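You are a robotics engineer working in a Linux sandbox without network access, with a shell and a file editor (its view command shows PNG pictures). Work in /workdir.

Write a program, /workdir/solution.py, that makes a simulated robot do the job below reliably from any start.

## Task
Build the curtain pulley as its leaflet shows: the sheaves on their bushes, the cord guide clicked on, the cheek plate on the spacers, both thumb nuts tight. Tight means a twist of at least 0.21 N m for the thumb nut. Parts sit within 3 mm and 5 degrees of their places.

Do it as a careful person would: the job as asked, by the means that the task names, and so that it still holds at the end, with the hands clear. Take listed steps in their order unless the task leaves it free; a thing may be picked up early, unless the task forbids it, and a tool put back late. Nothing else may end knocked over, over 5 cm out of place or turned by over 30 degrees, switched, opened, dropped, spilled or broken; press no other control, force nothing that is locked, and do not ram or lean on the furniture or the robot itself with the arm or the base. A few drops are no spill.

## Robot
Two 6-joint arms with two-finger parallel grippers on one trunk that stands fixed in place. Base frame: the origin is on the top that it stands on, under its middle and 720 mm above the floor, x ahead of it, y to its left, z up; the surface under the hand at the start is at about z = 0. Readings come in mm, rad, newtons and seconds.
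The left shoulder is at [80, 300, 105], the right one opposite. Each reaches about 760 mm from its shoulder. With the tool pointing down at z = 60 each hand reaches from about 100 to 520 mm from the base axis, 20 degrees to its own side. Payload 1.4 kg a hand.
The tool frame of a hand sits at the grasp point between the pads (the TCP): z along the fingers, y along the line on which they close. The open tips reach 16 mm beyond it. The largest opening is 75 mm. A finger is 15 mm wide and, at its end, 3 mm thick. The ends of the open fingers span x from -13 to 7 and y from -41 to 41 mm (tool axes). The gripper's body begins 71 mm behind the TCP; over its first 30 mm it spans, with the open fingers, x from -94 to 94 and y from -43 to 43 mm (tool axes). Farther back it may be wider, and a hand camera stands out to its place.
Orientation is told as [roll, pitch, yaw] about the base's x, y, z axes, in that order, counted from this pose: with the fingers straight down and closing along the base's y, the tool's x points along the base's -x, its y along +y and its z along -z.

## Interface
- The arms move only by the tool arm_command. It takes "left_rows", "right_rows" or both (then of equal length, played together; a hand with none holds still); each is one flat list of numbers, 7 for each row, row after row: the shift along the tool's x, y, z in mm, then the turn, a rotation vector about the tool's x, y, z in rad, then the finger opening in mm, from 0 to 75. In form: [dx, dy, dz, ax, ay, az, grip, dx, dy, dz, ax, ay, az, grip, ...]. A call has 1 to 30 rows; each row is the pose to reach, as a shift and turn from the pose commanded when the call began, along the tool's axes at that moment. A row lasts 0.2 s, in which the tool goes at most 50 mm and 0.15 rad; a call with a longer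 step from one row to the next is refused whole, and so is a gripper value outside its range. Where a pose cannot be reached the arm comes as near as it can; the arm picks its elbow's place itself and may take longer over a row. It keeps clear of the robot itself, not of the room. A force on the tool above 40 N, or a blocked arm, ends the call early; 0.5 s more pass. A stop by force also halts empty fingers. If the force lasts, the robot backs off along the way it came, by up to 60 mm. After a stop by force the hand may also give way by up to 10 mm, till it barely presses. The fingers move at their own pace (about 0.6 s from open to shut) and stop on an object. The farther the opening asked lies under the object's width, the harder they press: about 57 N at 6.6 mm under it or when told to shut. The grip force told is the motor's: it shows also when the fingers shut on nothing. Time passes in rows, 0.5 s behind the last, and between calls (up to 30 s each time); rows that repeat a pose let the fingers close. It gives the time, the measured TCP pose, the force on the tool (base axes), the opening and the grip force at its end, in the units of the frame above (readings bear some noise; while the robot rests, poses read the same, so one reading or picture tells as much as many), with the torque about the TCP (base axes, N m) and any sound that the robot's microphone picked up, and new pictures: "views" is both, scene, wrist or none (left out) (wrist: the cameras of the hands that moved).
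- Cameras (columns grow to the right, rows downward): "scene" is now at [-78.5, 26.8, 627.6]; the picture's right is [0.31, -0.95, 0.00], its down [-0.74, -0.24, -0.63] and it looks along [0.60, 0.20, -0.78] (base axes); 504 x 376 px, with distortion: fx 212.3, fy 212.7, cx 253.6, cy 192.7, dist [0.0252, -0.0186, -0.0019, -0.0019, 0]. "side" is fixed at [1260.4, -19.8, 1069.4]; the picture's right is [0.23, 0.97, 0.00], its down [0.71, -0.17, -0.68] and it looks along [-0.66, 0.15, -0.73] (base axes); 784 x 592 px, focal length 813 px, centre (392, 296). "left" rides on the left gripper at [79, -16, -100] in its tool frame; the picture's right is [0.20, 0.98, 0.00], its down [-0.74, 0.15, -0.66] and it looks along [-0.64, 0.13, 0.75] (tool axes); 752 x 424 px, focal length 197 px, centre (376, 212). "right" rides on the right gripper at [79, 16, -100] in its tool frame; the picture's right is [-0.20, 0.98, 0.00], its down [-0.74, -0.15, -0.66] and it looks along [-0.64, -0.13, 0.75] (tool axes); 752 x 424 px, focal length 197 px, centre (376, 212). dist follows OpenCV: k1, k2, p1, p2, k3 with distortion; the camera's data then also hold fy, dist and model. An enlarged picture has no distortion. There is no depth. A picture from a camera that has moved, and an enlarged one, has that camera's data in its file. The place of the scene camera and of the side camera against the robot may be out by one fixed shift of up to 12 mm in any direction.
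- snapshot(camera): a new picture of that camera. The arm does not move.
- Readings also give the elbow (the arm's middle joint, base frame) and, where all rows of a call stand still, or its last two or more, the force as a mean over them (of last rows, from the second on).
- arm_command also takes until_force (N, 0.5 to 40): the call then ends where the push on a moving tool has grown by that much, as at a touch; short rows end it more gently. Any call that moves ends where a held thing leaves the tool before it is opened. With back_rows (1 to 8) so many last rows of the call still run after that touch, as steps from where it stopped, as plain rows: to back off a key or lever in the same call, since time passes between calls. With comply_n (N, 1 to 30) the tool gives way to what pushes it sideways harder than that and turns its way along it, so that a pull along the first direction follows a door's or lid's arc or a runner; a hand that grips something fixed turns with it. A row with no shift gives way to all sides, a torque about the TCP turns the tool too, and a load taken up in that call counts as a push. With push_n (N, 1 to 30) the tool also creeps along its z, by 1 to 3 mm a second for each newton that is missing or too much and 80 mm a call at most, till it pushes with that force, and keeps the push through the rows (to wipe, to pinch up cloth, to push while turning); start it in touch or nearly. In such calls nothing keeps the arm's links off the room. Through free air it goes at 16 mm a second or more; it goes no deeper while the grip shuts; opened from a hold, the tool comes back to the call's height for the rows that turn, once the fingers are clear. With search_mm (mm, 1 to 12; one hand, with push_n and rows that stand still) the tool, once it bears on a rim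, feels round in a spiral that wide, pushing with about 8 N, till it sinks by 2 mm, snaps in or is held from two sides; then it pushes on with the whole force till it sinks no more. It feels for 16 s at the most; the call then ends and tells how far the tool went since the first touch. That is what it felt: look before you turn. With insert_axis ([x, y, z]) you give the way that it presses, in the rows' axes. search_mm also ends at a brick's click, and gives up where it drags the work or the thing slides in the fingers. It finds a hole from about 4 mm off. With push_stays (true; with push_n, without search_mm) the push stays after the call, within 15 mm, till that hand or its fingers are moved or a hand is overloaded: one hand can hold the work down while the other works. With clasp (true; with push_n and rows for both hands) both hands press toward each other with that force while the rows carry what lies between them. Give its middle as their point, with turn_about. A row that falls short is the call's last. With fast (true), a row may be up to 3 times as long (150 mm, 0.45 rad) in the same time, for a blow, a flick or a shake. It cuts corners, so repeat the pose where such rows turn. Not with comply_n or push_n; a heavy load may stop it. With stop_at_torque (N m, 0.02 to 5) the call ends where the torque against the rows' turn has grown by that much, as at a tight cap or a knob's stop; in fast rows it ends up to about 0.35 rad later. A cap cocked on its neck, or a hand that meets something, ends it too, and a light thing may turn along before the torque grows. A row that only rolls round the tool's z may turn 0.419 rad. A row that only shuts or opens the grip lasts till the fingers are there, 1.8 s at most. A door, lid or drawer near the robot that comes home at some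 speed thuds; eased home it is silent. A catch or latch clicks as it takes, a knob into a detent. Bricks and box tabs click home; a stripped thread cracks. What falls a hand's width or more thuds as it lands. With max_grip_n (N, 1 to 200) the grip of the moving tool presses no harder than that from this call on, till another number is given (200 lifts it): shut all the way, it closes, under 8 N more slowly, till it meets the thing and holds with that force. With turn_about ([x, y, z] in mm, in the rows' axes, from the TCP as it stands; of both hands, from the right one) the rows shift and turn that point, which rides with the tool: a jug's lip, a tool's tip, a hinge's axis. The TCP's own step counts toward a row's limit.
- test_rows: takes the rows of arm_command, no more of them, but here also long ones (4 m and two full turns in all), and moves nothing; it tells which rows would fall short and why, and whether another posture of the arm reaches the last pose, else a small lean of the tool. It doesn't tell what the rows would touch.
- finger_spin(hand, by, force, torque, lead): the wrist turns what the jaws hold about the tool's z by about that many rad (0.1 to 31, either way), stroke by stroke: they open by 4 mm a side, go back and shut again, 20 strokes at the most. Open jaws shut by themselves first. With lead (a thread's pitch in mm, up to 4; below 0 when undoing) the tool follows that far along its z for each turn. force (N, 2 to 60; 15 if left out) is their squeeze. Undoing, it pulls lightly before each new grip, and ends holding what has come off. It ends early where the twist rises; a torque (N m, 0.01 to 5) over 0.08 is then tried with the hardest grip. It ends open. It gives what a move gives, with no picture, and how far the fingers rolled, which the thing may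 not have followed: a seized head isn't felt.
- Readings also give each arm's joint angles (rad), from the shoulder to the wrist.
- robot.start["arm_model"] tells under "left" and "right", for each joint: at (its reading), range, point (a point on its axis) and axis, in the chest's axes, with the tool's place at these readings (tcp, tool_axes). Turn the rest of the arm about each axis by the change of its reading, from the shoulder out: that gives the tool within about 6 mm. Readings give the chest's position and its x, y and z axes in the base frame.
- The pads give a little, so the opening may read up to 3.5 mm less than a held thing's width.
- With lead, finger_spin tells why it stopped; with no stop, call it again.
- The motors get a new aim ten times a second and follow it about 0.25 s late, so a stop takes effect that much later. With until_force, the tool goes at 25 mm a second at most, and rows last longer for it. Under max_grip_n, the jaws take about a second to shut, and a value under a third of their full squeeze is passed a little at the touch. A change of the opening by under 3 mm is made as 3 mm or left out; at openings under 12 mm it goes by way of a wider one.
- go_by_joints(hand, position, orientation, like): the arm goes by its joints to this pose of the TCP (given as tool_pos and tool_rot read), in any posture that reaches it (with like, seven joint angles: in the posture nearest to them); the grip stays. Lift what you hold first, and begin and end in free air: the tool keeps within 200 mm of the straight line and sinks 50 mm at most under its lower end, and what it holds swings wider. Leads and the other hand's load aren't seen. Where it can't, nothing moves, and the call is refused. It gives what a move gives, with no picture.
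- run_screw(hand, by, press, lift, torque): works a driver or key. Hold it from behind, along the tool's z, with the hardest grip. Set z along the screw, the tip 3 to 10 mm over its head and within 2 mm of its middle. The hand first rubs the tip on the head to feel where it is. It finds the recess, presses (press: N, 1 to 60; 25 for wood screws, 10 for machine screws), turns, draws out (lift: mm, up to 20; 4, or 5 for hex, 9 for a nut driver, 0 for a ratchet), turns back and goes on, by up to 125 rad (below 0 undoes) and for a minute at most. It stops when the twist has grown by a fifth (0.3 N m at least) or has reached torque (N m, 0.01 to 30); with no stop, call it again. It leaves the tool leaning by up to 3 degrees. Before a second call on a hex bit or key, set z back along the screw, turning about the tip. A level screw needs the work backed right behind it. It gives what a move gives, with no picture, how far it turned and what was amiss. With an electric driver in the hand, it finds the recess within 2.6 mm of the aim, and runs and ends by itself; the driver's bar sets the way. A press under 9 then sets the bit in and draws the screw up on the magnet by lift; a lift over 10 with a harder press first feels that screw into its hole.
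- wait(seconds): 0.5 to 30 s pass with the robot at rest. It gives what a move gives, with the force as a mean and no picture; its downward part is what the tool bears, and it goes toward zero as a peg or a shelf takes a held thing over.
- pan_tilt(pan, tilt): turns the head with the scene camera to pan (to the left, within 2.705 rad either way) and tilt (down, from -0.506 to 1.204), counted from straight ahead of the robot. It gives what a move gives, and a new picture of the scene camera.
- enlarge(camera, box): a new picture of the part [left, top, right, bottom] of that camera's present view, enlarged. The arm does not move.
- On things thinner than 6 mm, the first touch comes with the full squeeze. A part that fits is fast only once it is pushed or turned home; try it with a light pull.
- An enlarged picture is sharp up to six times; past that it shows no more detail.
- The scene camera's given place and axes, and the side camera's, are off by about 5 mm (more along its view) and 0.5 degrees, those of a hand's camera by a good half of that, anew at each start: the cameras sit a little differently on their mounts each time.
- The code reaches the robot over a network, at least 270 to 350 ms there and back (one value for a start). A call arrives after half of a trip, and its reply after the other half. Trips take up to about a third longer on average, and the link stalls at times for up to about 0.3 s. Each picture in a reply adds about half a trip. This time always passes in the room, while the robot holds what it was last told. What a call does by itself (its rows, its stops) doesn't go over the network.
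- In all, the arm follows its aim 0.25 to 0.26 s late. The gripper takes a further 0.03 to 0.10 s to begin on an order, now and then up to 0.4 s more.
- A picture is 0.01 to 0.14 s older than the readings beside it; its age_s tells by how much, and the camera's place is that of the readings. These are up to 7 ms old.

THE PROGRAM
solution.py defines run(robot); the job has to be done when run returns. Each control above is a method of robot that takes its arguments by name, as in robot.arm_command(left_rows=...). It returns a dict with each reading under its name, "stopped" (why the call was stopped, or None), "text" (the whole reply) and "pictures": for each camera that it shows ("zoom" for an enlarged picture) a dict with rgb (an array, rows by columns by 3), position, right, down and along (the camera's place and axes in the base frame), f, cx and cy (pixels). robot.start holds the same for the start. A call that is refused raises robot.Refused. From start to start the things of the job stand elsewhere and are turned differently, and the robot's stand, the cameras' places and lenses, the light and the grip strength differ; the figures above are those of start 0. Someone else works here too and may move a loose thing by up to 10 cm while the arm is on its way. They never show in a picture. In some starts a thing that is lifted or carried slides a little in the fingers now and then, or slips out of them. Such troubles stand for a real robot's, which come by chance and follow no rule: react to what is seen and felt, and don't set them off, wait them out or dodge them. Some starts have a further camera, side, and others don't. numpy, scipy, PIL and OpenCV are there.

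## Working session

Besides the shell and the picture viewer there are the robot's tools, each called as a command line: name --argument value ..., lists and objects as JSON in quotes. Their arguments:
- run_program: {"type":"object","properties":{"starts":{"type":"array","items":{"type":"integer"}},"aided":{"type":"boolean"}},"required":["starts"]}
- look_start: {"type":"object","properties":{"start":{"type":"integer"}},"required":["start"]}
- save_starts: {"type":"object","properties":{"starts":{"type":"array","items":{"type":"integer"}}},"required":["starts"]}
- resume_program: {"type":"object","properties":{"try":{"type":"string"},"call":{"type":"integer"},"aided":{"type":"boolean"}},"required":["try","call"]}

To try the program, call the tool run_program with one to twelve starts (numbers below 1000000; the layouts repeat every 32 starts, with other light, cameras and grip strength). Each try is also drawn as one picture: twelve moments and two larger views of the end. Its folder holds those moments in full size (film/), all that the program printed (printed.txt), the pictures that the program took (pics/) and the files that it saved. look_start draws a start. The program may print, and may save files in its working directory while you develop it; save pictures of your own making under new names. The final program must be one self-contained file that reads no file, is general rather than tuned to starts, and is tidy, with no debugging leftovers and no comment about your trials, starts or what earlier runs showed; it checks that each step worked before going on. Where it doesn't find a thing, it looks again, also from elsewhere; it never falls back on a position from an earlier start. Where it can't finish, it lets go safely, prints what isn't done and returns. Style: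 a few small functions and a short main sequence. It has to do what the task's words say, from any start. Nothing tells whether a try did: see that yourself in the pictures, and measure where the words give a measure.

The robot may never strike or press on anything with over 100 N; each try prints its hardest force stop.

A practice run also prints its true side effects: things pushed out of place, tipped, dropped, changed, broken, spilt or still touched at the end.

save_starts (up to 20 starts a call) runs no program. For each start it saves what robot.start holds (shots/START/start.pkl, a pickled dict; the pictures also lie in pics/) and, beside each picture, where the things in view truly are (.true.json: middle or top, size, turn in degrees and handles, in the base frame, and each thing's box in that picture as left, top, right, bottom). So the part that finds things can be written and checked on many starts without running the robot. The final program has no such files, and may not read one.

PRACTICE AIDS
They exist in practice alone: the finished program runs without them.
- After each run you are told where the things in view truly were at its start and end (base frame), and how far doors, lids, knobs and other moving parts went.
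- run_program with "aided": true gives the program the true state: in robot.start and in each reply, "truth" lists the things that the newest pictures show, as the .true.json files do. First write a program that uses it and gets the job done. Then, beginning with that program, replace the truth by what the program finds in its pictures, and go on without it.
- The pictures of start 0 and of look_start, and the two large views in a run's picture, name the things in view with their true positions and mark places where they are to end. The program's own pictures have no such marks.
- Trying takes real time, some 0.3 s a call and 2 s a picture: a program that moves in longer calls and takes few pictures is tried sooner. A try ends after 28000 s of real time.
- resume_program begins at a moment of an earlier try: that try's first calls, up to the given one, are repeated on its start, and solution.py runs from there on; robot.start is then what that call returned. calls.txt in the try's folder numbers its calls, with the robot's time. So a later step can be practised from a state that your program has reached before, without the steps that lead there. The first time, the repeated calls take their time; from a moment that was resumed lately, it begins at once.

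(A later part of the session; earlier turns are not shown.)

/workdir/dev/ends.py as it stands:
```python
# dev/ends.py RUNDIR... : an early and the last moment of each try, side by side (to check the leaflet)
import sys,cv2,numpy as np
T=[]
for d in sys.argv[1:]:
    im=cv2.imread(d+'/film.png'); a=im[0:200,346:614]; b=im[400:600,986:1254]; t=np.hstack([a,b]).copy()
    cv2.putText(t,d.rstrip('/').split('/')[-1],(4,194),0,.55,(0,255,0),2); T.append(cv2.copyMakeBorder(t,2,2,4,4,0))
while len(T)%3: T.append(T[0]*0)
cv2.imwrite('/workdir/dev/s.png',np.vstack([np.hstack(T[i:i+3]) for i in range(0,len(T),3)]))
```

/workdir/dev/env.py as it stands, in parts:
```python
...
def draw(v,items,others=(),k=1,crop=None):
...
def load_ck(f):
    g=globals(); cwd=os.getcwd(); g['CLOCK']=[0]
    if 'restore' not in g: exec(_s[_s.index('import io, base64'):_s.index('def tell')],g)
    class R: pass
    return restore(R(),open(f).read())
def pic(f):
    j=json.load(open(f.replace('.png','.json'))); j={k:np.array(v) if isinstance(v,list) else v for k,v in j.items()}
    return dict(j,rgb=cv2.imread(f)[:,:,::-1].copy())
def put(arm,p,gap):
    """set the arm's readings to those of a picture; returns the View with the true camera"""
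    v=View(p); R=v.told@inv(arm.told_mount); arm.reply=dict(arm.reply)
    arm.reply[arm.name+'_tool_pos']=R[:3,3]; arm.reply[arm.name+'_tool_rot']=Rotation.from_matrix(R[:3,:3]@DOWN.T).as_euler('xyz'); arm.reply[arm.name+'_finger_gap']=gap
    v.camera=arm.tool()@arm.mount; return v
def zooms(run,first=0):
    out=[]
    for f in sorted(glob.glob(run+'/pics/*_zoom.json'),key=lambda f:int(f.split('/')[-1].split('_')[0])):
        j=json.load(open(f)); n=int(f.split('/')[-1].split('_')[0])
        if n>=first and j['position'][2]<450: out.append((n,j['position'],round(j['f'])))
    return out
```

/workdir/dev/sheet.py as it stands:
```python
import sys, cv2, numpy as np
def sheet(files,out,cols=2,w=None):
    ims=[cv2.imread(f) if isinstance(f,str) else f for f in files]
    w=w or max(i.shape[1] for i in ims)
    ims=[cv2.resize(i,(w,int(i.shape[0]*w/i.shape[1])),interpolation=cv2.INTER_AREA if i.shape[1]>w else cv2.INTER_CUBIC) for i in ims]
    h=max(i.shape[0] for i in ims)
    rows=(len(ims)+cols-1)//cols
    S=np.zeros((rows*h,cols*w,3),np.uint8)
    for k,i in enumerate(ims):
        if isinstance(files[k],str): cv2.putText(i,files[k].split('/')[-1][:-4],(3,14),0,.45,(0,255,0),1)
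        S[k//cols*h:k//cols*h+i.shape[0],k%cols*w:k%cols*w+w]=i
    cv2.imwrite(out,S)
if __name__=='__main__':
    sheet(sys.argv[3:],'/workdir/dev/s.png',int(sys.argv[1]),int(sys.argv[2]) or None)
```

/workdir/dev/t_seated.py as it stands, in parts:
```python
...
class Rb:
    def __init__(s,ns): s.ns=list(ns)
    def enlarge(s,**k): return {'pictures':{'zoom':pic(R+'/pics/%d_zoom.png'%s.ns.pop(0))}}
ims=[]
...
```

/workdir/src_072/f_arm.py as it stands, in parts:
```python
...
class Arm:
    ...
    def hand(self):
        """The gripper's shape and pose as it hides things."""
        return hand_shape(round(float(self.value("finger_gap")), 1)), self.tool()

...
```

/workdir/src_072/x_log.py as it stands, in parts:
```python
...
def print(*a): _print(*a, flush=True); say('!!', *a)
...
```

run_program --starts '[387,419,451,483,393,425,255,287,153,65,66,68]'

```text
start 387: the program ran to its end; ended at 3017 s after 1473 calls; force stops 0; side effects: none; picture: runs/072_start387/film.png
truly, at the start (base frame, mm): bronze bush middle [616.0, 40.0, 12.0], turned -144.0 degrees; red sheave wheel middle [304.0, -21.0, 9.0], turned -173.0 degrees; spacer sleeve middle [351.0, 62.0, 12.0], turned 28.0 degrees; bronze bush middle [281.0, 81.0, 12.0], turned -118.0 degrees; white sheave wheel middle [410.0, 95.0, 9.0], turned 88.0 degrees; spacer sleeve middle [749.0, -262.0, 12.0], turned 76.0 degrees; cheek plate middle [721.0, -57.0, 19.0], turned -175.0 degrees; thumb nut middle [488.0, -198.0, 9.0], turned 17.0 degrees; thumb nut middle [233.0, -76.0, 9.0], turned 89.0 degrees; cord guide middle [182.0, -142.0, 9.0], turned 171.0 degrees; curtain pulley leaflet middle [455.0, -349.0, 133.0], turned -176.0 degrees; pulley frame middle [470.0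, -59.0, 29.0], turned -180.0 degrees; batten rest middle [721.0, -57.0, 8.0], turned -175.0 degrees
truly, at the end (base frame, mm): bronze bush middle [429.0, -60.0, 20.0], turned 171.0 degrees; red sheave wheel middle [512.0, -59.0, 20.0], turned 168.0 degrees; spacer sleeve middle [562.0, -60.0, 20.0], turned 0.0 degrees; bronze bush middle [511.0, -60.0, 20.0], turned -153.0 degrees; white sheave wheel middle [430.0, -61.0, 21.0], turned 71.0 degrees; spacer sleeve middle [378.0, -61.0, 20.0], turned 107.0 degrees; cheek plate middle [470.0, -60.0, 35.0], turned -180.0 degrees; thumb nut middle [378.0, -60.0, 47.0], turned 30.0 degrees; thumb nut middle [562.0, -60.0, 47.0], turned 33.0 degrees; cord guide middle [470.0, -7.0, 19.0], turned 0.0 degrees
Trouble: the spacer is not where it was.
Trouble: the spacer is not where it was.
Trouble: no spacer is to be found.
Trouble: the spacer is not where it was.
Trouble: the cord guide is not where it was.
The pulley is built.

start 419: the program ran to its end; ended at 2703 s after 1314 calls; force stops 0; side effects: none; picture: runs/072_start419/film.png
truly, at the start (base frame, mm): bronze bush middle [616.0, 40.0, 12.0], turned -144.0 degrees; red sheave wheel middle [304.0, -21.0, 9.0], turned -173.0 degrees; spacer sleeve middle [351.0, 62.0, 12.0], turned 28.0 degrees; bronze bush middle [281.0, 81.0, 12.0], turned -118.0 degrees; white sheave wheel middle [410.0, 95.0, 9.0], turned 88.0 degrees; spacer sleeve middle [749.0, -262.0, 12.0], turned 76.0 degrees; cheek plate middle [721.0, -57.0, 19.0], turned -175.0 degrees; thumb nut middle [488.0, -198.0, 9.0], turned 17.0 degrees; thumb nut middle [233.0, -76.0, 9.0], turned 89.0 degrees; cord guide middle [182.0, -142.0, 9.0], turned 171.0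 degrees; curtain pulley leaflet middle [455.0, -349.0, 133.0], turned -176.0 degrees; pulley frame middle [470.0, -59.0, 29.0], turned -180.0 degrees; batten rest middle [721.0, -57.0, 8.0], turned -175.0 degrees
truly, at the end (base frame, mm): bronze bush middle [429.0, -60.0, 20.0], turned -1.0 degrees; red sheave wheel middle [511.0, -60.0, 21.0], turned 170.0 degrees; spacer sleeve middle [562.0, -60.0, 20.0], turned 0.0 degrees; bronze bush middle [511.0, -60.0, 20.0], turned -148.0 degrees; white sheave wheel middle [430.0, -59.0, 20.0], turned 74.0 degrees; spacer sleeve middle [377.0, -60.0, 20.0], turned -105.0 degrees; cheek plate middle [470.0, -60.0, 35.0], turned 179.0 degrees; thumb nut middle [562.0, -60.0, 47.0], turned 0.0 degrees; thumb nut middle [378.0, -60.0, 47.0], turned 143.0 degrees; cord guide middle [470.0, -7.0, 19.0], turned 0.0 degrees
Trouble: the bush is not seen in the hand.
Trouble: the spacer is not where it was.
Trouble: the spacer is not where it was.
Trouble: the spacer is not where it was.
Trouble: no spacer is to be found.
Trouble: the right arm was stopped: stopped in row 1 (right hand): the held thing left the tool; the commanded pose is now the measured one.
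The pulley is built.

start 451: the program ran to its end; ended at 1975 s after 1028 calls; force stops 0; side effects: none; picture: runs/072_start451/film.png
truly, at the start (base frame, mm): bronze bush middle [616.0, 40.0, 12.0], turned -144.0 degrees; red sheave wheel middle [304.0, -21.0, 9.0], turned -173.0 degrees; spacer sleeve middle [351.0, 62.0, 12.0], turned 28.0 degrees; bronze bush middle [281.0, 81.0, 12.0], turned -118.0 degrees; white sheave wheel middle [410.0, 95.0, 9.0], turned 88.0 degrees; spacer sleeve middle [749.0, -262.0, 12.0], turned 76.0 degrees; cheek plate middle [721.0, -57.0, 19.0], turned -175.0 degrees; thumb nut middle [488.0, -198.0, 9.0], turned 17.0 degrees; thumb nut middle [233.0, -76.0, 9.0], turned 89.0 degrees; cord guide middle [182.0, -142.0, 9.0], turned 171.0 degrees; curtain pulley leaflet middle [455.0, -349.0, 133.0], turned -176.0 degrees; pulley frame middle [470.0, -59.0, 29.0], turned -180.0 degrees; batten rest middle [721.0, -57.0, 8.0], turned -175.0 degrees
truly, at the end (base frame, mm): bronze bush middle [429.0, -60.0, 20.0], turned 171.0 degrees; red sheave wheel middle [512.0, -60.0, 21.0], turned 170.0 degrees; spacer sleeve middle [562.0, -60.0, 20.0], turned -1.0 degrees; bronze bush middle [511.0, -60.0, 20.0], turned -150.0 degrees; white sheave wheel middle [430.0, -60.0, 20.0], turned 72.0 degrees; spacer sleeve middle [378.0, -60.0, 20.0], turned 90.0 degrees; cheek plate middle [471.0, -60.0, 35.0], turned -180.0 degrees; thumb nut middle [562.0, -60.0, 47.0], turned 14.0 degrees; thumb nut middle [378.0, -60.0, 47.0], turned 47.0 degrees; cord guide middle [470.0, -7.0, 19.0], turned -180.0 degrees
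The pulley is built.

start 483: the program ran to its end; ended at 2035 s after 1067 calls; force stops 0; side effects: none; picture: runs/072_start483/film.png
truly, at the start (base frame, mm): bronze bush middle [616.0, 40.0, 12.0], turned -144.0 degrees; red sheave wheel middle [304.0, -21.0, 9.0], turned -173.0 degrees; spacer sleeve middle [351.0, 62.0, 12.0], turned 28.0 degrees; bronze bush middle [281.0, 81.0, 12.0], turned -118.0 degrees; white sheave wheel middle [410.0, 95.0, 9.0], turned 88.0 degrees; spacer sleeve middle [749.0, -262.0, 12.0], turned 76.0 degrees; cheek plate middle [721.0, -57.0, 19.0], turned -175.0 degrees; thumb nut middle [488.0, -198.0, 9.0], turned 17.0 degrees; thumb nut middle [233.0, -76.0, 9.0], turned 89.0 degrees; cord guide middle [182.0, -142.0, 9.0], turned 171.0 degrees; curtain pulley leaflet middle [455.0, -349.0, 133.0], turned -176.0 degrees; pulley frame middle [470.0, -59.0, 29.0], turned -180.0 degrees; batten rest middle [721.0, -57.0, 8.0], turned -175.0 degrees
truly, at the end (base frame, mm): bronze bush middle [430.0, -60.0, 20.0], turned 169.0 degrees; red sheave wheel middle [512.0, -59.0, 20.0], turned 169.0 degrees; spacer sleeve middle [562.0, -60.0, 20.0], turned -1.0 degrees; bronze bush middle [512.0, -60.0, 20.0], turned -149.0 degrees; white sheave wheel middle [430.0, -60.0, 21.0], turned 72.0 degrees; spacer sleeve middle [379.0, -60.0, 20.0], turned 90.0 degrees; cheek plate middle [472.0, -60.0, 35.0], turned -180.0 degrees; thumb nut middle [563.0, -60.0, 47.0], turned 10.0 degrees; thumb nut middle [379.0, -60.0, 47.0], turned 42.0 degrees; cord guide middle [471.0, -7.0, 19.0], turned 180.0 degrees
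The pulley is built.

start 393: the program ran to its end; ended at 2160 s after 1116 calls; force stops 0; side effects: none; picture: runs/072_start393/film.png
truly, at the start (base frame, mm): bronze bush middle [293.0, -10.0, 12.0], turned -24.0 degrees; red sheave wheel middle [95.0, 62.0, 9.0], turned 63.0 degrees; spacer sleeve middle [438.0, 406.0, 12.0], turned -173.0 degrees; bronze bush middle [203.0, 278.0, 12.0], turned 45.0 degrees; white sheave wheel middle [306.0, 368.0, 9.0], turned -144.0 degrees; spacer sleeve middle [744.0, 159.0, 12.0], turned -18.0 degrees; cheek plate middle [612.0, 303.0, 19.0], turned -113.0 degrees; thumb nut middle [470.0, 81.0, 9.0], turned -149.0 degrees; thumb nut middle [111.0, 180.0, 9.0], turned 122.0 degrees; cord guide middle [246.0, 195.0, 9.0], turned -147.0 degrees; pulley frame middle [374.0, 149.0, 29.0], turned -135.0 degrees; batten rest middle [612.0, 303.0, 8.0], turned -113.0 degrees; curtain pulley leaflet middle [597.0, -42.0, 133.0], turned -134.0 degrees; pinspot leaflet middle [832.0, -309.0, 133.0], turned 45.0 degrees
truly, at the end (base frame, mm): bronze bush middle [404.0, 178.0, 20.0], turned 7.0 degrees; red sheave wheel middle [404.0, 178.0, 20.0], turned 0.0 degrees; spacer sleeve middle [440.0, 214.0, 20.0], turned -163.0 degrees; bronze bush middle [345.0, 120.0, 20.0], turned -16.0 degrees; white sheave wheel middle [345.0, 120.0, 20.0], turned -146.0 degrees; spacer sleeve middle [309.0, 84.0, 20.0], turned -84.0 degrees; cheek plate middle [375.0, 149.0, 35.0], turned 45.0 degrees; thumb nut middle [439.0, 214.0, 47.0], turned -156.0 degrees; thumb nut middle [309.0, 84.0, 47.0], turned 159.0 degrees; cord guide middle [337.0, 186.0, 19.0], turned -135.0 degrees
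Trouble: the cord guide is not where it was.
The pulley is built.

start 425: the program ran to its end; ended at 2266 s after 1151 calls; force stops 0; side effects: none; picture: runs/072_start425/film.png
truly, at the start (base frame, mm): bronze bush middle [293.0, -10.0, 12.0], turned -24.0 degrees; red sheave wheel middle [95.0, 62.0, 9.0], turned 63.0 degrees; spacer sleeve middle [438.0, 406.0, 12.0], turned -173.0 degrees; bronze bush middle [203.0, 278.0, 12.0], turned 45.0 degrees; white sheave wheel middle [306.0, 368.0, 9.0], turned -144.0 degrees; spacer sleeve middle [744.0, 159.0, 12.0], turned -18.0 degrees; cheek plate middle [612.0, 303.0, 19.0], turned -113.0 degrees; thumb nut middle [470.0, 81.0, 9.0], turned -149.0 degrees; thumb nut middle [111.0, 180.0, 9.0], turned 122.0 degrees; cord guide middle [246.0, 195.0, 9.0], turned -147.0 degrees; pulley frame middle [374.0, 149.0, 29.0], turned -135.0 degrees; batten rest middle [612.0, 303.0, 8.0], turned -113.0 degrees; curtain pulley leaflet middle [597.0, -42.0, 133.0], turned -134.0 degrees; pinspot leaflet middle [832.0, -309.0, 133.0], turned 45.0 degrees
truly, at the end (base frame, mm): bronze bush middle [403.0, 178.0, 20.0], turned 6.0 degrees; red sheave wheel middle [402.0, 178.0, 20.0], turned 106.0 degrees; spacer sleeve middle [439.0, 214.0, 20.0], turned -158.0 degrees; bronze bush middle [346.0, 120.0, 20.0], turned -14.0 degrees; white sheave wheel middle [346.0, 119.0, 21.0], turned -175.0 degrees; spacer sleeve middle [309.0, 84.0, 20.0], turned -67.0 degrees; cheek plate middle [374.0, 150.0, 35.0], turned 45.0 degrees; thumb nut middle [309.0, 84.0, 47.0], turned -179.0 degrees; thumb nut middle [439.0, 214.0, 47.0], turned 60.0 degrees; cord guide middle [337.0, 186.0,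 19.0], turned -135.0 degrees
Trouble: no spacer is to be found.
The pulley is built.

start 255: the program ran to its end; ended at 1943 s after 1008 calls; force stops 0; side effects: none; picture: runs/072_start255/film.png
truly, at the start (base frame, mm): bronze bush middle [135.0, -42.0, 12.0], turned 19.0 degrees; red sheave wheel middle [78.0, 49.0, 9.0], turned 139.0 degrees; spacer sleeve middle [446.0, 250.0, 12.0], turned -29.0 degrees; bronze bush middle [42.0, -117.0, 12.0], turned -3.0 degrees; white sheave wheel middle [232.0, 217.0, 9.0], turned -142.0 degrees; spacer sleeve middle [305.0, 310.0, 12.0], turned -161.0 degrees; cheek plate middle [585.0, 226.0, 19.0], turned -145.0 degrees; thumb nut middle [679.0, 149.0, 9.0], turned -154.0 degrees; thumb nut middle [262.0, -98.0, 9.0], turned 100.0 degrees; cord guide middle [173.0, -156.0, 9.0], turned -137.0 degrees; batten rest middle [585.0, 226.0, 8.0], turned -145.0 degrees; pulley frame middle [303.0, 78.0, 29.0], turned -135.0 degrees; curtain pulley leaflet middle [522.0, -68.0, 133.0], turned -137.0 degrees; pinspot leaflet middle [761.0, -379.0, 133.0], turned 45.0 degrees
truly, at the end (base frame, mm): bronze bush middle [333.0, 107.0, 20.0], turned 56.0 degrees; red sheave wheel middle [333.0, 107.0, 20.0], turned -126.0 degrees; spacer sleeve middle [239.0, 13.0, 20.0], turned -104.0 degrees; bronze bush middle [275.0, 49.0, 20.0], turned -51.0 degrees; white sheave wheel middle [275.0, 49.0, 21.0], turned -141.0 degrees; spacer sleeve middle [369.0, 143.0, 20.0], turned -132.0 degrees; cheek plate middle [305.0, 78.0, 35.0], turned -135.0 degrees; thumb nut middle [239.0, 13.0, 47.0], turned 166.0 degrees; thumb nut middle [369.0, 143.0, 47.0], turned 126.0 degrees; cord guide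 middle [266.0, 115.0, 19.0], turned 45.0 degrees
Trouble: the thumb nut is not seen on its pins.
The pulley is built.

start 287: the program ran to its end; ended at 1720 s after 867 calls; force stops 0; side effects: none; picture: runs/072_start287/film.png
truly, at the start (base frame, mm): bronze bush middle [135.0, -42.0, 12.0], turned 19.0 degrees; red sheave wheel middle [78.0, 49.0, 9.0], turned 139.0 degrees; spacer sleeve middle [446.0, 250.0, 12.0], turned -29.0 degrees; bronze bush middle [42.0, -117.0, 12.0], turned -3.0 degrees; white sheave wheel middle [232.0, 217.0, 9.0], turned -142.0 degrees; spacer sleeve middle [305.0, 310.0, 12.0], turned -161.0 degrees; cheek plate middle [585.0, 226.0, 19.0], turned -145.0 degrees; thumb nut middle [679.0, 149.0, 9.0], turned -154.0 degrees; thumb nut middle [262.0, -98.0, 9.0], turned 100.0 degrees; cord guide middle [173.0, -156.0, 9.0], turned -137.0 degrees; batten rest middle [585.0, 226.0, 8.0], turned -145.0 degrees; pulley frame middle [303.0, 78.0, 29.0], turned -135.0 degrees; curtain pulley leaflet middle [522.0, -68.0, 133.0], turned -137.0 degrees; pinspot leaflet middle [761.0, -379.0, 133.0], turned 45.0 degrees
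truly, at the end (base frame, mm): bronze bush middle [333.0, 107.0, 20.0], turned 50.0 degrees; red sheave wheel middle [334.0, 107.0, 21.0], turned -148.0 degrees; spacer sleeve middle [239.0, 13.0, 20.0], turned -135.0 degrees; bronze bush middle [276.0, 49.0, 20.0], turned -50.0 degrees; white sheave wheel middle [275.0, 49.0, 20.0], turned -145.0 degrees; spacer sleeve middle [370.0, 143.0, 20.0], turned -103.0 degrees; cheek plate middle [585.0, 226.0, 19.0], turned -145.0 degrees; thumb nut middle [679.0, 149.0, 9.0], turned -154.0 degrees; thumb nut middle [262.0, -98.0, 9.0], turned 100.0 degrees; cord guide middle [308.0, 317.0, 9.0], turned 17.0 degrees
Trouble: the cord guide is not in the hand.
Trouble: the cord guide is not in the hand.
Trouble: the cord guide is not in the hand.
Trouble: the cord guide is not in the hand.
Trouble: the cord guide is not where it was.
Trouble: the cord guide is not in the hand.
Trouble: the cord guide is not in the hand.
Stopped: the cord guide could not be fitted. Not done: cord guide, cheek plate, thumb nut, thumb nut.

start 153: the program ran to its end; ended at 1645 s after 874 calls; force stops 0; side effects: none; picture: runs/072_start153/film.png
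truly, at the start (base frame, mm): bronze bush middle [193.0, -398.0, 12.0], turned -88.0 degrees; red sheave wheel middle [350.0, -354.0, 9.0], turned -103.0 degrees; spacer sleeve middle [169.0, 229.0, 12.0], turned 100.0 degrees; bronze bush middle [483.0, -225.0, 12.0], turned 147.0 degrees; white sheave wheel middle [200.0, 76.0, 9.0], turned 89.0 degrees; spacer sleeve middle [366.0, -295.0, 12.0], turned 177.0 degrees; cheek plate middle [370.0, 105.0, 19.0], turned -60.0 degrees; thumb nut middle [196.0, -3.0, 9.0], turned -82.0 degrees; thumb nut middle [214.0, -487.0, 9.0], turned -19.0 degrees; cord guide middle [480.0, -452.0, 9.0], turned 142.0 degrees; pulley frame middle [359.0, -130.0, 29.0], turned -90.0 degrees; batten rest middle [370.0, 105.0, 8.0], turned -60.0 degrees; curtain pulley leaflet middle [643.0, -100.0, 133.0], turned -89.0 degrees
truly, at the end (base frame, mm): bronze bush middle [360.0, -89.0, 20.0], turned 6.0 degrees; red sheave wheel middle [360.0, -90.0, 20.0], turned 5.0 degrees; spacer sleeve middle [361.0, -222.0, 20.0], turned 92.0 degrees; bronze bush middle [360.0, -171.0, 20.0], turned 104.0 degrees; white sheave wheel middle [359.0, -171.0, 20.0], turned 43.0 degrees; spacer sleeve middle [360.0, -38.0, 20.0], turned -106.0 degrees; cheek plate middle [359.0, -129.0, 35.0], turned 90.0 degrees; thumb nut middle [360.0, -38.0, 47.0], turned -126.0 degrees; thumb nut middle [360.0, -222.0, 47.0], turned 40.0 degrees; cord guide middle [307.0, -130.0, 19.0], turned -90.0 degrees
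Trouble: the cord guide is not where it was.
The pulley is built.

start 65: the program ran to its end; ended at 1666 s after 872 calls; force stops 0; side effects: none; picture: runs/072_start65/film.png
truly, at the start (base frame, mm): bronze bush middle [400.0, -181.0, 12.0], turned -150.0 degrees; red sheave wheel middle [491.0, -238.0, 9.0], turned -179.0 degrees; spacer sleeve middle [252.0, 368.0, 12.0], turned 77.0 degrees; bronze bush middle [208.0, -73.0, 12.0], turned -90.0 degrees; white sheave wheel middle [329.0, 215.0, 9.0], turned -19.0 degrees; spacer sleeve middle [256.0, 43.0, 12.0], turned 79.0 degrees; cheek plate middle [473.0, 244.0, 19.0], turned -71.0 degrees; thumb nut middle [311.0, 296.0, 9.0], turned 111.0 degrees; thumb nut middle [496.0, -115.0, 9.0], turned 20.0 degrees; cord guide middle [246.0, -288.0, 9.0], turned 141.0 degrees; batten rest middle [473.0, 244.0, 8.0], turned -71.0 degrees; pulley frame middle [359.0, -30.0, 29.0], turned -90.0 degrees; curtain pulley leaflet middle [640.0, 9.0, 133.0], turned -90.0 degrees
truly, at the end (base frame, mm): bronze bush middle [360.0, -71.0, 20.0], turned -120.0 degrees; red sheave wheel middle [360.0, 10.0, 20.0], turned -134.0 degrees; spacer sleeve middle [360.0, -122.0, 20.0], turned -74.0 degrees; bronze bush middle [360.0, 10.0, 20.0], turned -58.0 degrees; white sheave wheel middle [361.0, -72.0, 21.0], turned -55.0 degrees; spacer sleeve middle [360.0, 62.0, 20.0], turned 48.0 degrees; cheek plate middle [359.0, -30.0, 35.0], turned -90.0 degrees; thumb nut middle [360.0, 62.0, 47.0], turned 40.0 degrees; thumb nut middle [360.0, -122.0, 47.0], turned 17.0 degrees; cord guide middle [307.0, -30.0, 19.0], turned -91.0 degrees
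The pulley is built.

start 66: the program ran to its end; ended at 1543 s after 847 calls; force stops 0; side effects: none; picture: runs/072_start66/film.png
truly, at the start (base frame, mm): bronze bush middle [206.0, -57.0, 12.0], turned 141.0 degrees; red sheave wheel middle [399.0, -13.0, 9.0], turned -154.0 degrees; spacer sleeve middle [540.0, 270.0, 12.0], turned -171.0 degrees; bronze bush middle [262.0, -13.0, 12.0], turned -125.0 degrees; white sheave wheel middle [214.0, 233.0, 9.0], turned 9.0 degrees; spacer sleeve middle [359.0, 339.0, 12.0], turned -115.0 degrees; cheek plate middle [619.0, 223.0, 19.0], turned -150.0 degrees; thumb nut middle [477.0, 216.0, 9.0], turned -137.0 degrees; thumb nut middle [155.0, -152.0, 9.0], turned -141.0 degrees; cord guide middle [495.0, 81.0, 9.0], turned 36.0 degrees; pulley frame middle [339.0, 114.0, 29.0], turned -135.0 degrees; batten rest middle [619.0, 223.0, 8.0], turned -150.0 degrees; curtain pulley leaflet middle [560.0, -87.0, 133.0], turned -130.0 degrees
truly, at the end (base frame, mm): bronze bush middle [368.0, 142.0, 20.0], turned 166.0 degrees; red sheave wheel middle [367.0, 142.0, 21.0], turned -111.0 degrees; spacer sleeve middle [274.0, 48.0, 20.0], turned 74.0 degrees; bronze bush middle [310.0, 84.0, 20.0], turned -80.0 degrees; white sheave wheel middle [310.0, 84.0, 20.0], turned -22.0 degrees; spacer sleeve middle [404.0, 178.0, 20.0], turned -116.0 degrees; cheek plate middle [339.0, 114.0, 35.0], turned -135.0 degrees; thumb nut middle [404.0, 178.0, 47.0], turned -169.0 degrees; thumb nut middle [274.0, 48.0, 47.0], turned -124.0 degrees; cord guide middle [302.0, 151.0, 19.0], turned 45.0 degrees
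The pulley is built.

start 68: the program ran to its end; ended at 1888 s after 987 calls; force stops 0; side effects: none; picture: runs/072_start68/film.png
truly, at the start (base frame, mm): bronze bush middle [395.0, -325.0, 12.0], turned -75.0 degrees; red sheave wheel middle [185.0, -210.0, 9.0], turned -150.0 degrees; spacer sleeve middle [247.0, 287.0, 12.0], turned -53.0 degrees; bronze bush middle [377.0, -210.0, 12.0], turned 35.0 degrees; white sheave wheel middle [125.0, -62.0, 9.0], turned -38.0 degrees; spacer sleeve middle [412.0, 235.0, 12.0], turned 157.0 degrees; cheek plate middle [500.0, 259.0, 19.0], turned -95.0 degrees; thumb nut middle [287.0, 343.0, 9.0], turned 172.0 degrees; thumb nut middle [492.0, -257.0, 9.0], turned -146.0 degrees; cord guide middle [499.0, -130.0, 9.0], turned 103.0 degrees; batten rest middle [500.0, 259.0, 8.0], turned -95.0 degrees; pulley frame middle [359.0, -30.0, 29.0], turned -90.0 degrees; curtain pulley leaflet middle [647.0, -132.0, 133.0], turned -91.0 degrees
truly, at the end (base frame, mm): bronze bush middle [360.0, -70.0, 20.0], turned -81.0 degrees; red sheave wheel middle [359.0, 11.0, 21.0], turned -105.0 degrees; spacer sleeve middle [360.0, -122.0, 20.0], turned -152.0 degrees; bronze bush middle [360.0, 11.0, 20.0], turned 53.0 degrees; white sheave wheel middle [359.0, -71.0, 20.0], turned -43.0 degrees; spacer sleeve middle [360.0, 62.0, 20.0], turned -128.0 degrees; cheek plate middle [360.0, -30.0, 35.0], turned -90.0 degrees; thumb nut middle [360.0, 62.0, 47.0], turned 117.0 degrees; thumb nut middle [360.0, -122.0, 47.0], turned 136.0 degrees; cord guide middle [307.0, -30.0, 19.0], turned -90.0 degrees
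Trouble: the right arm was stopped: stopped in row 26 (right hand): the held thing left the tool; the commanded pose is now the measured one.
Trouble: the left arm was stopped: stopped in row 8 (left hand): the held thing left the tool; the commanded pose is now the measured one.
Trouble: the cord guide is not where it was.
The pulley is built.
```

```bash
cd /workdir; python3 dev/ends.py runs/072_*; sed -n '/CHECKPOINT.*cord/,$p' runs/072_start287/trace.txt | grep -v "fit frame" | sed "s/frame \[.*//" | cut -c1-150 | head -48
```

```text
 776.0 CHECKPOINT 371 cord guide
 776.0 plan r 2 t0
 776.0 pick  
 819.1    fit cord guide [235] 0.88 [ 0.01  0.01 -0.01  0.17 -0.   -0.  ]
 821.5    move [ 161.7 -153.5   46.9] off [ 0.6 -0.   0.9] [-0.1 -0.2  0.1] F [-1.5 -0.9  0.1] gap 39.8
 822.6    move [ 161.5 -153.3   32.9] off [ 0.5  0.6 -0.7] [0.2 0.1 0.1] F [0.3 1.2 1.1] gap 39.8
 825.1    move [ 161.4 -153.3   24.9] off [0.3 0.3 0.2] [ 0.2 -0.   0.1] F [ 0.5  0.4 -0.6] gap 39.8
 826.5    grip 20.8 54.4
 826.5   wayout [14. 14. 35.] instead of [ 0.  0. 35.]
 827.9    move [ 175.6 -139.1   59.9] off [-0.8  0.8  0.2] [-0.1  0.  -0. ] F [-1.7 -2.2 -1.6] gap 20.8
 827.9   pick -> True cpu 1
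 827.9 set_down  right  
 839.3    fit cord guide [236] 0.97 [-0.49 -0.95  0.35 -0.38  0.04 -0.07]
 842.9    move [182.  185.2  29.9] off [ 0.3  0.1 -0.1] [ 0.  -0.2  0.1] F [-0.1 -1.2  0. ] gap 20.8
 847.4    move [182.  192.1  21.9] off [-0.3  1.   1.4] [ 0.2 -0.3 -0.2] F [0.9 1.7 0.1] gap 20.8
 848.7    push [181.7 193.1  23.3] off [-0.8 -1.2 -0.3] [ 0.3 -0.4 -0.3] F 0 [0.8 0.3 1.9] T [-0.09  0.    0.05]
 852.1    push [180.9 161.8  59.3] off [ 0.3  0.3 -0.2] [ 0.4 -0.5 -0.2] F 0 [0.1 0.1 0.2] T [-0.04 -0.02  0.03]
 852.1 plan l 1 t0
 852.1 pick  
 892.7    fit cord guide [237] 0.91 [-0.    0.   -0.05 -0.    0.06  0.01]
 895.0    move [183.9 192.2  46.9] off [-0.1 -0.4  0.3] [ 0.  -0.2  0.3] F [-0.1  0.5  0.3] gap 35.6
 896.1    move [183.9 192.2  32.9] off [-0.4 -0.6  0.2] [0.  0.2 0.1] F [ 0.6 -0.8  1.2] gap 35.6
 897.2    move [183.8 192.2  24.9] off [-0.1 -0.5  0.9] [ 0.   0.2 -0.1] F [0.3 0.1 0.5] gap 35.6
 898.8    grip 16.9 54.4
 900.1    move [183.8 192.2  59.9] off [-1.9  1.1 -2.1] [0.1 0.1 0.1] F [ 0.7  0.1 -1.8] gap 16.9
 900.1   pick -> True cpu 1
 903.9 enter  left ('cord guide', (0, -53.0, 8.0))
 903.9    fit cord guide [238] 0.35 [ 1.6  -0.02 -0.61  0.04 -0.1   0.08]
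 903.9    fit cord guide [239] 0.86 [-0.05  0.06  0.04  0.21  0.05  0.02]
 903.9   sight [ 4.5  2.2 57.4] tilt [ 0.5 -0.   0.5]
 909.9    move [257.3 115.7  58.2] off [ 0.4 -0.2  0.3] [-0.1 -0.2 -0.1] F [ 1.5 -0.8 -0.2] gap 16.9
 909.9    fit cord guide [243] 0.84 [-0.13 -0.    0.22  0.14  0.07 -0.07]
 909.9   sight [-0.5  2.3 24.6] tilt [ 0.3 -0.6 -0.2]
 913.9    move [259.7 114.5  50.9] off [ 0.3  0.1 -0. ] [ 0.  -0.  -0.2] F [-0.8 -0.6  0.3] gap 16.9
 913.9    fit cord guide [245] 0.84 [-0.06  0.01  0.02 -0.02  0.09  0.  ]
 913.9   sight [-0.5 -0.5 16.9] tilt [ 0.  -0.1 -0.2]
 918.0    push [260.1 115.2  42.9] off [ 0.7  0.4 -3.3] [-0.2  0.   0.2] F 2 [-0.8 -0.3  0.5] T [-0.02  0.04  0.02]
 918.0    fit cord guide [247] 0.84 [ 0.02  0.06  0.06  0.18 -0.08 -0.03]
 918.0   sight [0.8 0.5 5.5] tilt [ 0.   0.4 -0. ]
 918.0 work_down  left ('cord guide', (0, -53.0, 8.0))  5.54
 921.8    push [260.5 114.6  31. ] off [-0.7 -0.4  2.1] [-0.6  0.1 -0.1] F 0 [ 0.  -1.1  3. ] T [ 0.21 -0.08  0.01]
 921.8    fit cord guide [251] 0.82 [ 0.12  0.22  0.23  0.22 -0.46  0.13]
 921.8   sight [ 0.7  0.6 -0.1] tilt [-0.2  0.   0.2]
 928.0    push [259.8 113.2  30.1] off [-0.3  0.8  2.7] [-0.1 -0.1  0.2] F 2 [0.5 1.3 4.5] T [ 0.08  0.02 -0.03]
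 928.0    fit cord guide [255] 0.76 [-0.17  0.03  0.35  0.25  0.06 -0.05]
 928.0   sight [0.4 0.7 0.1] tilt [0.  0.1 0.1]
 934.1    push [259.7 113.3  29.8] off [0.1 1.4 2.8] [-0.  -0.1  0.1] F 5 [-0.6  1.   7.7] T [ 0.08 -0.01  0.01]
 934.1    fit cord guide [259] 0.84 [ 0.12  0.3  -0.28  0.63 -0.09 -0.02]
```

View /workdir/dev/s.png

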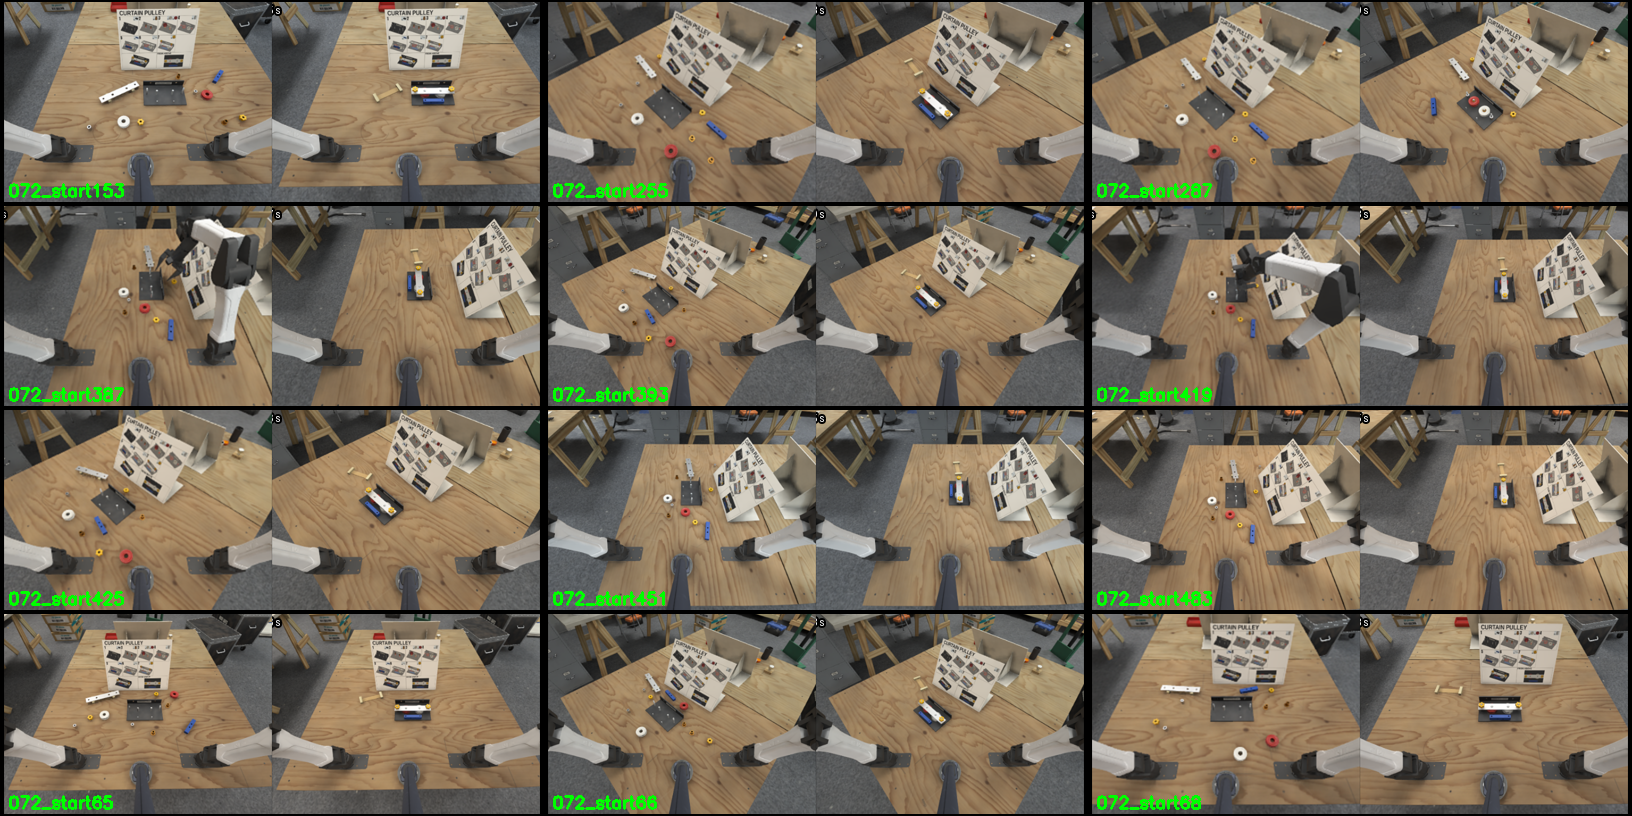

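```bash
cd /workdir; sed -n '/turn_over/,$p' runs/072_start287/trace.txt | grep -v "fit frame\|survey\|explore" | sed "s/frame \[.*//; s/F \[.*gap/gap/" | cut -c1-130 | head -62
```

```text
 991.9 turn_over  left
 994.9    push [260.5 115.7  31. ] off [ 0.1 -0.1  0.3] [-0.2 -0.  -0.1] F 0 [ 0.  -1.6 -0.4] T [-0.01  0.02  0.02]
 996.8    move [260.6 115.6  76.2] off [-1.4  1.  -3.6] [0.1 0.4 0.2] gap 16.9
 996.8 put_aside  left 
 996.8 set_down  left  
1007.2    fit cord guide [289] 0.95 [-0.19  0.16 -0.4   0.16  0.14 -0.03]
1009.8    move [391.9 311.   31.4] off [0.2 0.3 0.4] [-0.2 -0.  -0.3] gap 16.9
1010.9    move [394.4 317.2  23.4] off [-0.8 -0.7 -0.8] [0.2 0.2 0.4] gap 16.9
1012.0    push [393.6 316.5  22.7] off [-0.5 -0.5  0. ] [-0.1 -0.2 -0.1] F 0 [-0.7 -0.8 -0.3] T [-0.04  0.03 -0.05]
1015.4    push [382.4 289.5  58.4] off [ 0.   1.8 -2.1] [0.7 0.2 0.2] F 0 [ 2.5 -2.1 -0.9] T [-0.02  0.01  0.  ]
1015.4   work_down -> False cpu 13
1015.4 plan l 1 t0
1015.4 pick  
1023.0    fit cord guide [290] 0.90 [ 0.02  0.05 -0.01  0.07  0.    0.01]
1025.5    move [395.4 324.4  48.2] off [-0.3  0.6 -1. ] [-0.2  0.5 -0.1] gap 39.8
1026.7    move [395.3 324.4  34.2] off [ 0.4 -1.1 -1.3] [-0.1 -0.2  0.1] gap 39.8
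1031.0    move [395.3 324.3  26.2] off [ 0.4 -0.1 -0.3] [-0.  -0.2  0. ] gap 39.8
1032.7    grip 0.0 42.0
1032.7 !! Trouble: the cord guide is not in the hand.
1035.5    move [395.9 324.4  61.7] off [-0.9  1.  -2.2] [0.1 0.4 0.1] gap 9.9
1063.7 found [('gui', 1, 385, 315, 8), ('nut', 0, 670, 150, 9), ('pla', 0, 576, 228, 19), ('nut', 0, 251, -93, 9)] 
1063.7 plan l 3 t20
1063.7 pick  
1091.0    fit cord guide [292] 0.94 [-0.05 -0.01  0.    0.17 -0.02 -0.05]
1094.6    move [379.1 318.2  47.1] off [ 0.3 -0.2 -0.8] [-0.1 -0.  -0.4] gap 40.0
1095.7    move [383.1 315.5  33.1] off [ 0.   0.1 -0.7] [-0.2  0.2  0.1] gap 40.0
1096.8    move [385.4 313.9  25.1] off [ 0.2 -0.6  0.3] [ 0.2 -0.1 -0.1] gap 40.0
1098.3    grip 20.8 54.1
1099.7    move [375.3 320.4  60.1] off [-2.2  0.6 -4. ] [0.3 0.4 0.2] gap 20.8
1099.7   pick -> True cpu 1
1099.7 set_down  left  
1106.4    fit cord guide [293] 0.47 [-2.98 -2.97  0.35 -0.11 -0.28  0.04]
1106.4    fit cord guide [294] 0.87 [ 0.05 -0.01 -0.02 -0.11 -0.02  0.09]
1110.8    move [241.5 443.4  33. ] off [-0.4 -0.1 -0. ] [0.  0.2 0. ] gap 20.8
1112.0    move [240.6 450.4  25. ] off [ 0.3 -0.4  0.6] [ 0.1  0.  -0.2] gap 20.8
1113.1    push [240.9 449.9  25.5] off [-0.2  0.4  0.4] [-0.   0.2 -0.1] F 0 [ 1.1 -0.2 -1.1] T [-0.05  0.04 -0.04]
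1116.4    push [244.2 419.5  61. ] off [0.4 2.  2.6] [ 0.8  0.3 -0.2] F 0 [ 0.6  0.3 -1. ] T [ 0.   -0.04 -0.02]
1116.4 plan l 1 t0
1116.4 pick  
1123.9    fit cord guide [295] 0.61 [-0.    0.12 -0.    0.4   0.01 -0.02]
1123.9 found [('nut', 0, 670, 150, 9), ('pla', 0, 576, 228, 19), ('nut', 0, 251, -93, 9), ('gui', 1, 232, 474, 9)] 
1123.9   pick -> False cpu 4
1123.9 plan l 1 t0
1123.9 pick  
1131.9    fit cord guide [297] 0.90 [ 0.02 -0.03 -0.01 -0.01 -0.    0.06]
1135.5    move [229.9 473.8  48.7] off [-0.5  0.6 -1.1] [-0.1 -0.1  0. ] gap 39.8
1136.6    move [230.  473.8  34.7] off [-0.1 -0.1  1.4] [ 0.1 -0.2 -0.2] gap 39.8
1140.0    move [230.  473.9  26.7] off [ 0.   1.  -0.1] [ 0.  -0.1  0.2] gap 39.8
1141.5    grip 0.0 41.6
1141.5 !! Trouble: the cord guide is not in the hand.
1144.2    move [229.8 474.1  61.7] off [-0.1 -0.5 -0.5] [-0.  -0.  -0.1] gap 9.9
1169.3 found [('nut', 0, 670, 150, 9), ('gui', 1, 222, 478, 9), ('pla', 0, 576, 228, 19), ('nut', 0, 251, -93, 9)] 
1169.3 plan l 3 t20
1169.3 pick  
1196.7    fit cord guide [299] 0.98 [-0.07  0.11  0.    0.17  0.   -0.04]
1199.2    move [219.9 466.5  49.1] off [-0.8 -1.3  0. ] [ 0.   0.1 -0.4] gap 40.0
1200.3    move [224.1 468.9  35.1] off [-0.   0.1 -0.1] [-0.  -0.1  0.1] gap 40.0
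1201.4    move [226.4 470.2  27.1] off [ 0.7 -0.2 -0.4] [-0.  -0.2  0.1] gap 40.0
1202.9    grip 20.8 53.8
1204.4    move [215.9 464.6  62.1] off [ 0.  -0.2 -1.3] [-0.2  0.5  0.5] gap 20.8
1204.4   pick -> True cpu 1
1204.4 set_down  left  
```

```bash
cd /workdir; R=runs/072_start287; python3 dev/sheet.py 3 600 $R/f290* $R/f292* $R/f293* $R/f294* $R/f295* $R/f297*;  sed -n '/turn_over/,$p' $R/trace.txt | grep -E "plan|grip|Trouble|set_down" | cut -c8-60 | tr -s ' ' | tr '\n' ';'
```

```text
set_down left ;plan l 1 t0; grip 0.0 42.0;!! Trouble: the cord guide is not in the hand.;plan l 3 t20; grip 20.8 54.1;set_down left ;plan l 1 t0;plan l 1 t0; grip 0.0 41.6;!! Trouble: the cord guide is not in the hand.;plan l 3 t20; grip 20.8 53.8;set_down left ;plan l 1 t0; grip 16.9 54.4;set_down left ;plan l 4 t20; grip 0.0 41.7;!! Trouble: the cord guide is not in the hand.;plan l 9 t0; grip 0.0 41.5;!! Trouble: the cord guide is not in the hand.;plan l 10 t35; grip 20.8 53.5;set_down left ;plan l 2 t0;!! Trouble: the cord guide is not where it was.;plan l 3 t10; grip 0.0 41.5;!! Trouble: the cord guide is not in the hand.;plan l 7 t28; grip 20.8 53.4;set_down left ;plan l 2 t10; grip 0.0 41.4;!! Trouble: the cord guide is not in the hand.;
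```

View /workdir/dev/s.png

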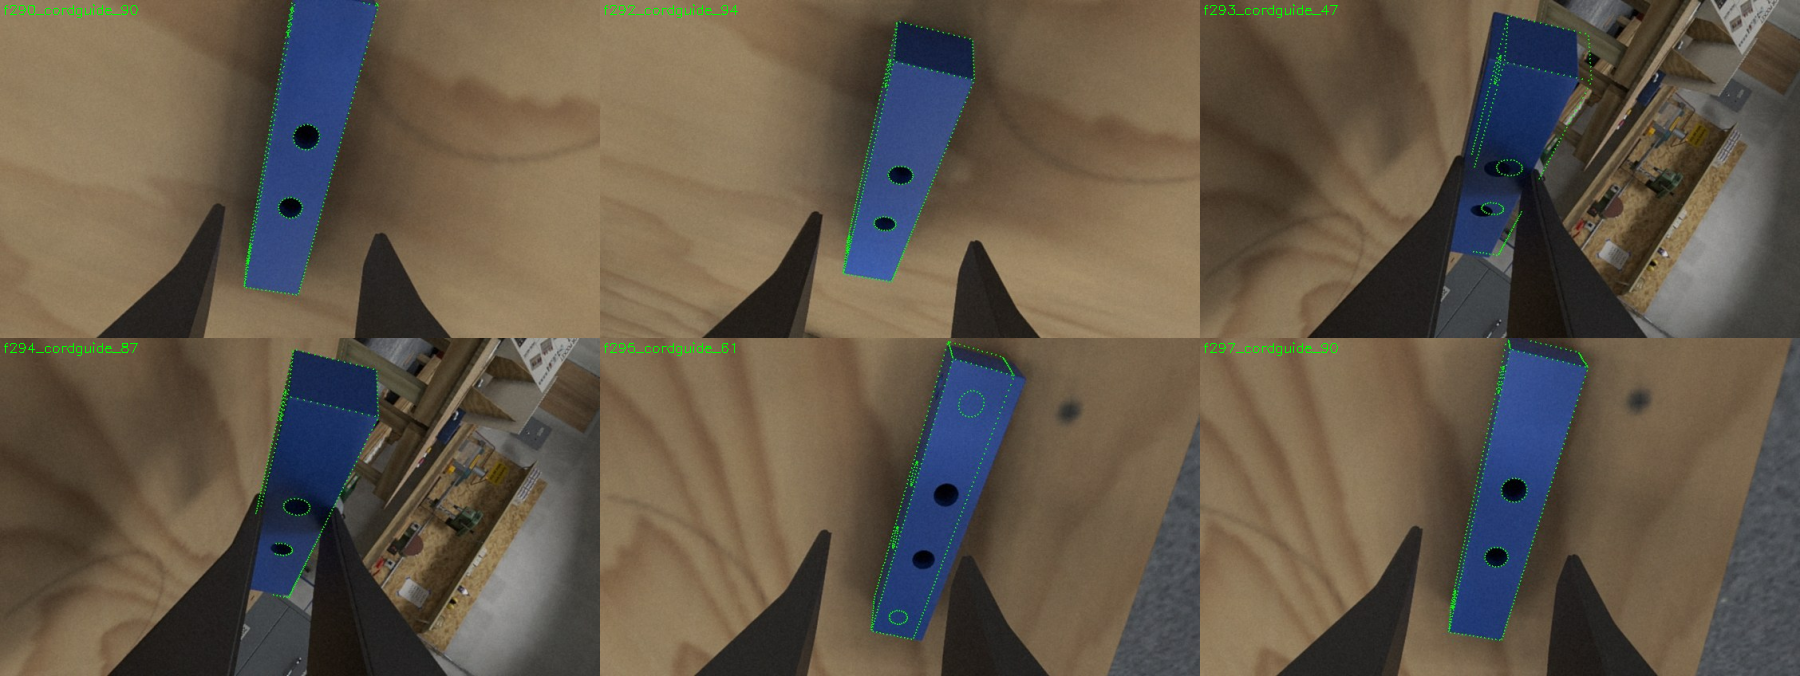

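```bash
cd /workdir; R=runs/072_start287; grep -E "fit hand|errors" $R/trace.txt | cut -c1-230; grep -h errors runs/07[02]*/trace.txt | sed 's/.*\] \[//' | tr -d ']' | awk '{printf "%.0f,%.0f,%.0f  ", $1,$2,$3}'; echo; cd dev; cat > t_mount.py <<'E'
from env import *
R='/workdir/runs/072_start287'
b=load_ck(glob.glob(R+'/ck_371*')[0]); arm=b.arms[1]
Z=[z for z in zooms(R,400) if z[1][1]>250 and z[1][2]<170]; print([(n,[int(a) for a in p]) for n,p,f in Z][:12])
ims=[]
for (n,p,f),gap in zip(Z[:4],(16.9,39.8,40,20.8)):
    v=put(arm,pic(R+'/pics/%d_zoom.png'%n),gap); ims.append(draw(v,[arm.hand()]))
sheet(ims,'s.png',2,752)
E
python3 t_mount.py
```

```text
 104.2    fit hand [2] 0.76 [-1.26  1.08 -0.82 -0.1   0.13 -0.01]
 115.9    fit hand [5] 0.81 [ 0.26  0.01 -0.2  -0.06  0.18 -0.04]
 142.4 errors [  0.17  -0.03   0.23  -2.06   3.76  -0.62 -15.3    5.94  -0.85  -1.16  -0.94   0.02   0.11   0.11  -0.42  -0.1    0.04  -0.02] [-1.03 -1.98  0.24 -0.33 -0.11 -0.03]
 176.9    fit hand [26] 0.59 [ 1.38  5.64  4.68 -0.1   0.06  0.07]
 192.7    fit hand [29] 0.59 [ 3.42 -5.29  1.   -0.05 -0.01  0.03]
 220.2 errors [ -1.05   0.09  -4.65   0.69  -1.35   5.86 -11.6    0.58 -19.89   0.83  -0.98  -0.15  -3.65   1.44   1.19  -0.34   0.12  -0.09] [-5.7   3.14 -3.39 -0.04 -0.04 -0.13]
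-1,0,1  -0,0,-3  2,-3,0  -1,2,-0  -1,1,1  0,1,-3  -1,-0,-3  -1,-0,3  -3,1,-4  1,0,3  1,3,0  0,0,-5  1,0,4  0,-2,0  1,2,0  3,1,-2  2,-3,-1  -2,1,-9  2,2,6  -1,1,4  1,2,0  -2,-1,-1  -1,1,-3  -2,-1,-5  -2,1,5  2,-3,-4  -3,-5,1  0,2,-0  -3,-5,1  -0,2,-0  -1,-2,0  -6,3,-3  3,-1,4  2,-2,7  3,-4,-6  -4,4,5  -1,-1,-1  2,-2,4  -2,3,-2  -1,-1,1  3,-1,-2  -1,1,-2  3,1,0  -3,1,6  -1,-0,-3  -2,-2,-1  -0,0,1  2,-2,-5  -1,-1,0  -1,4,-5  
[(564, [268, 364, 137]), (572, [186, 304, 86]), (625, [128, 391, 141]), (632, [213, 464, 126]), (708, [249, 281, 97]), (718, [299, 398, 138]), (800, [254, 403, 104]), (810, [309, 303, 67]), (854, [307, 391, 158]), (890, [285, 354, 119]), (900, [153, 364, 121]), (909, [207, 286, 159])]
```

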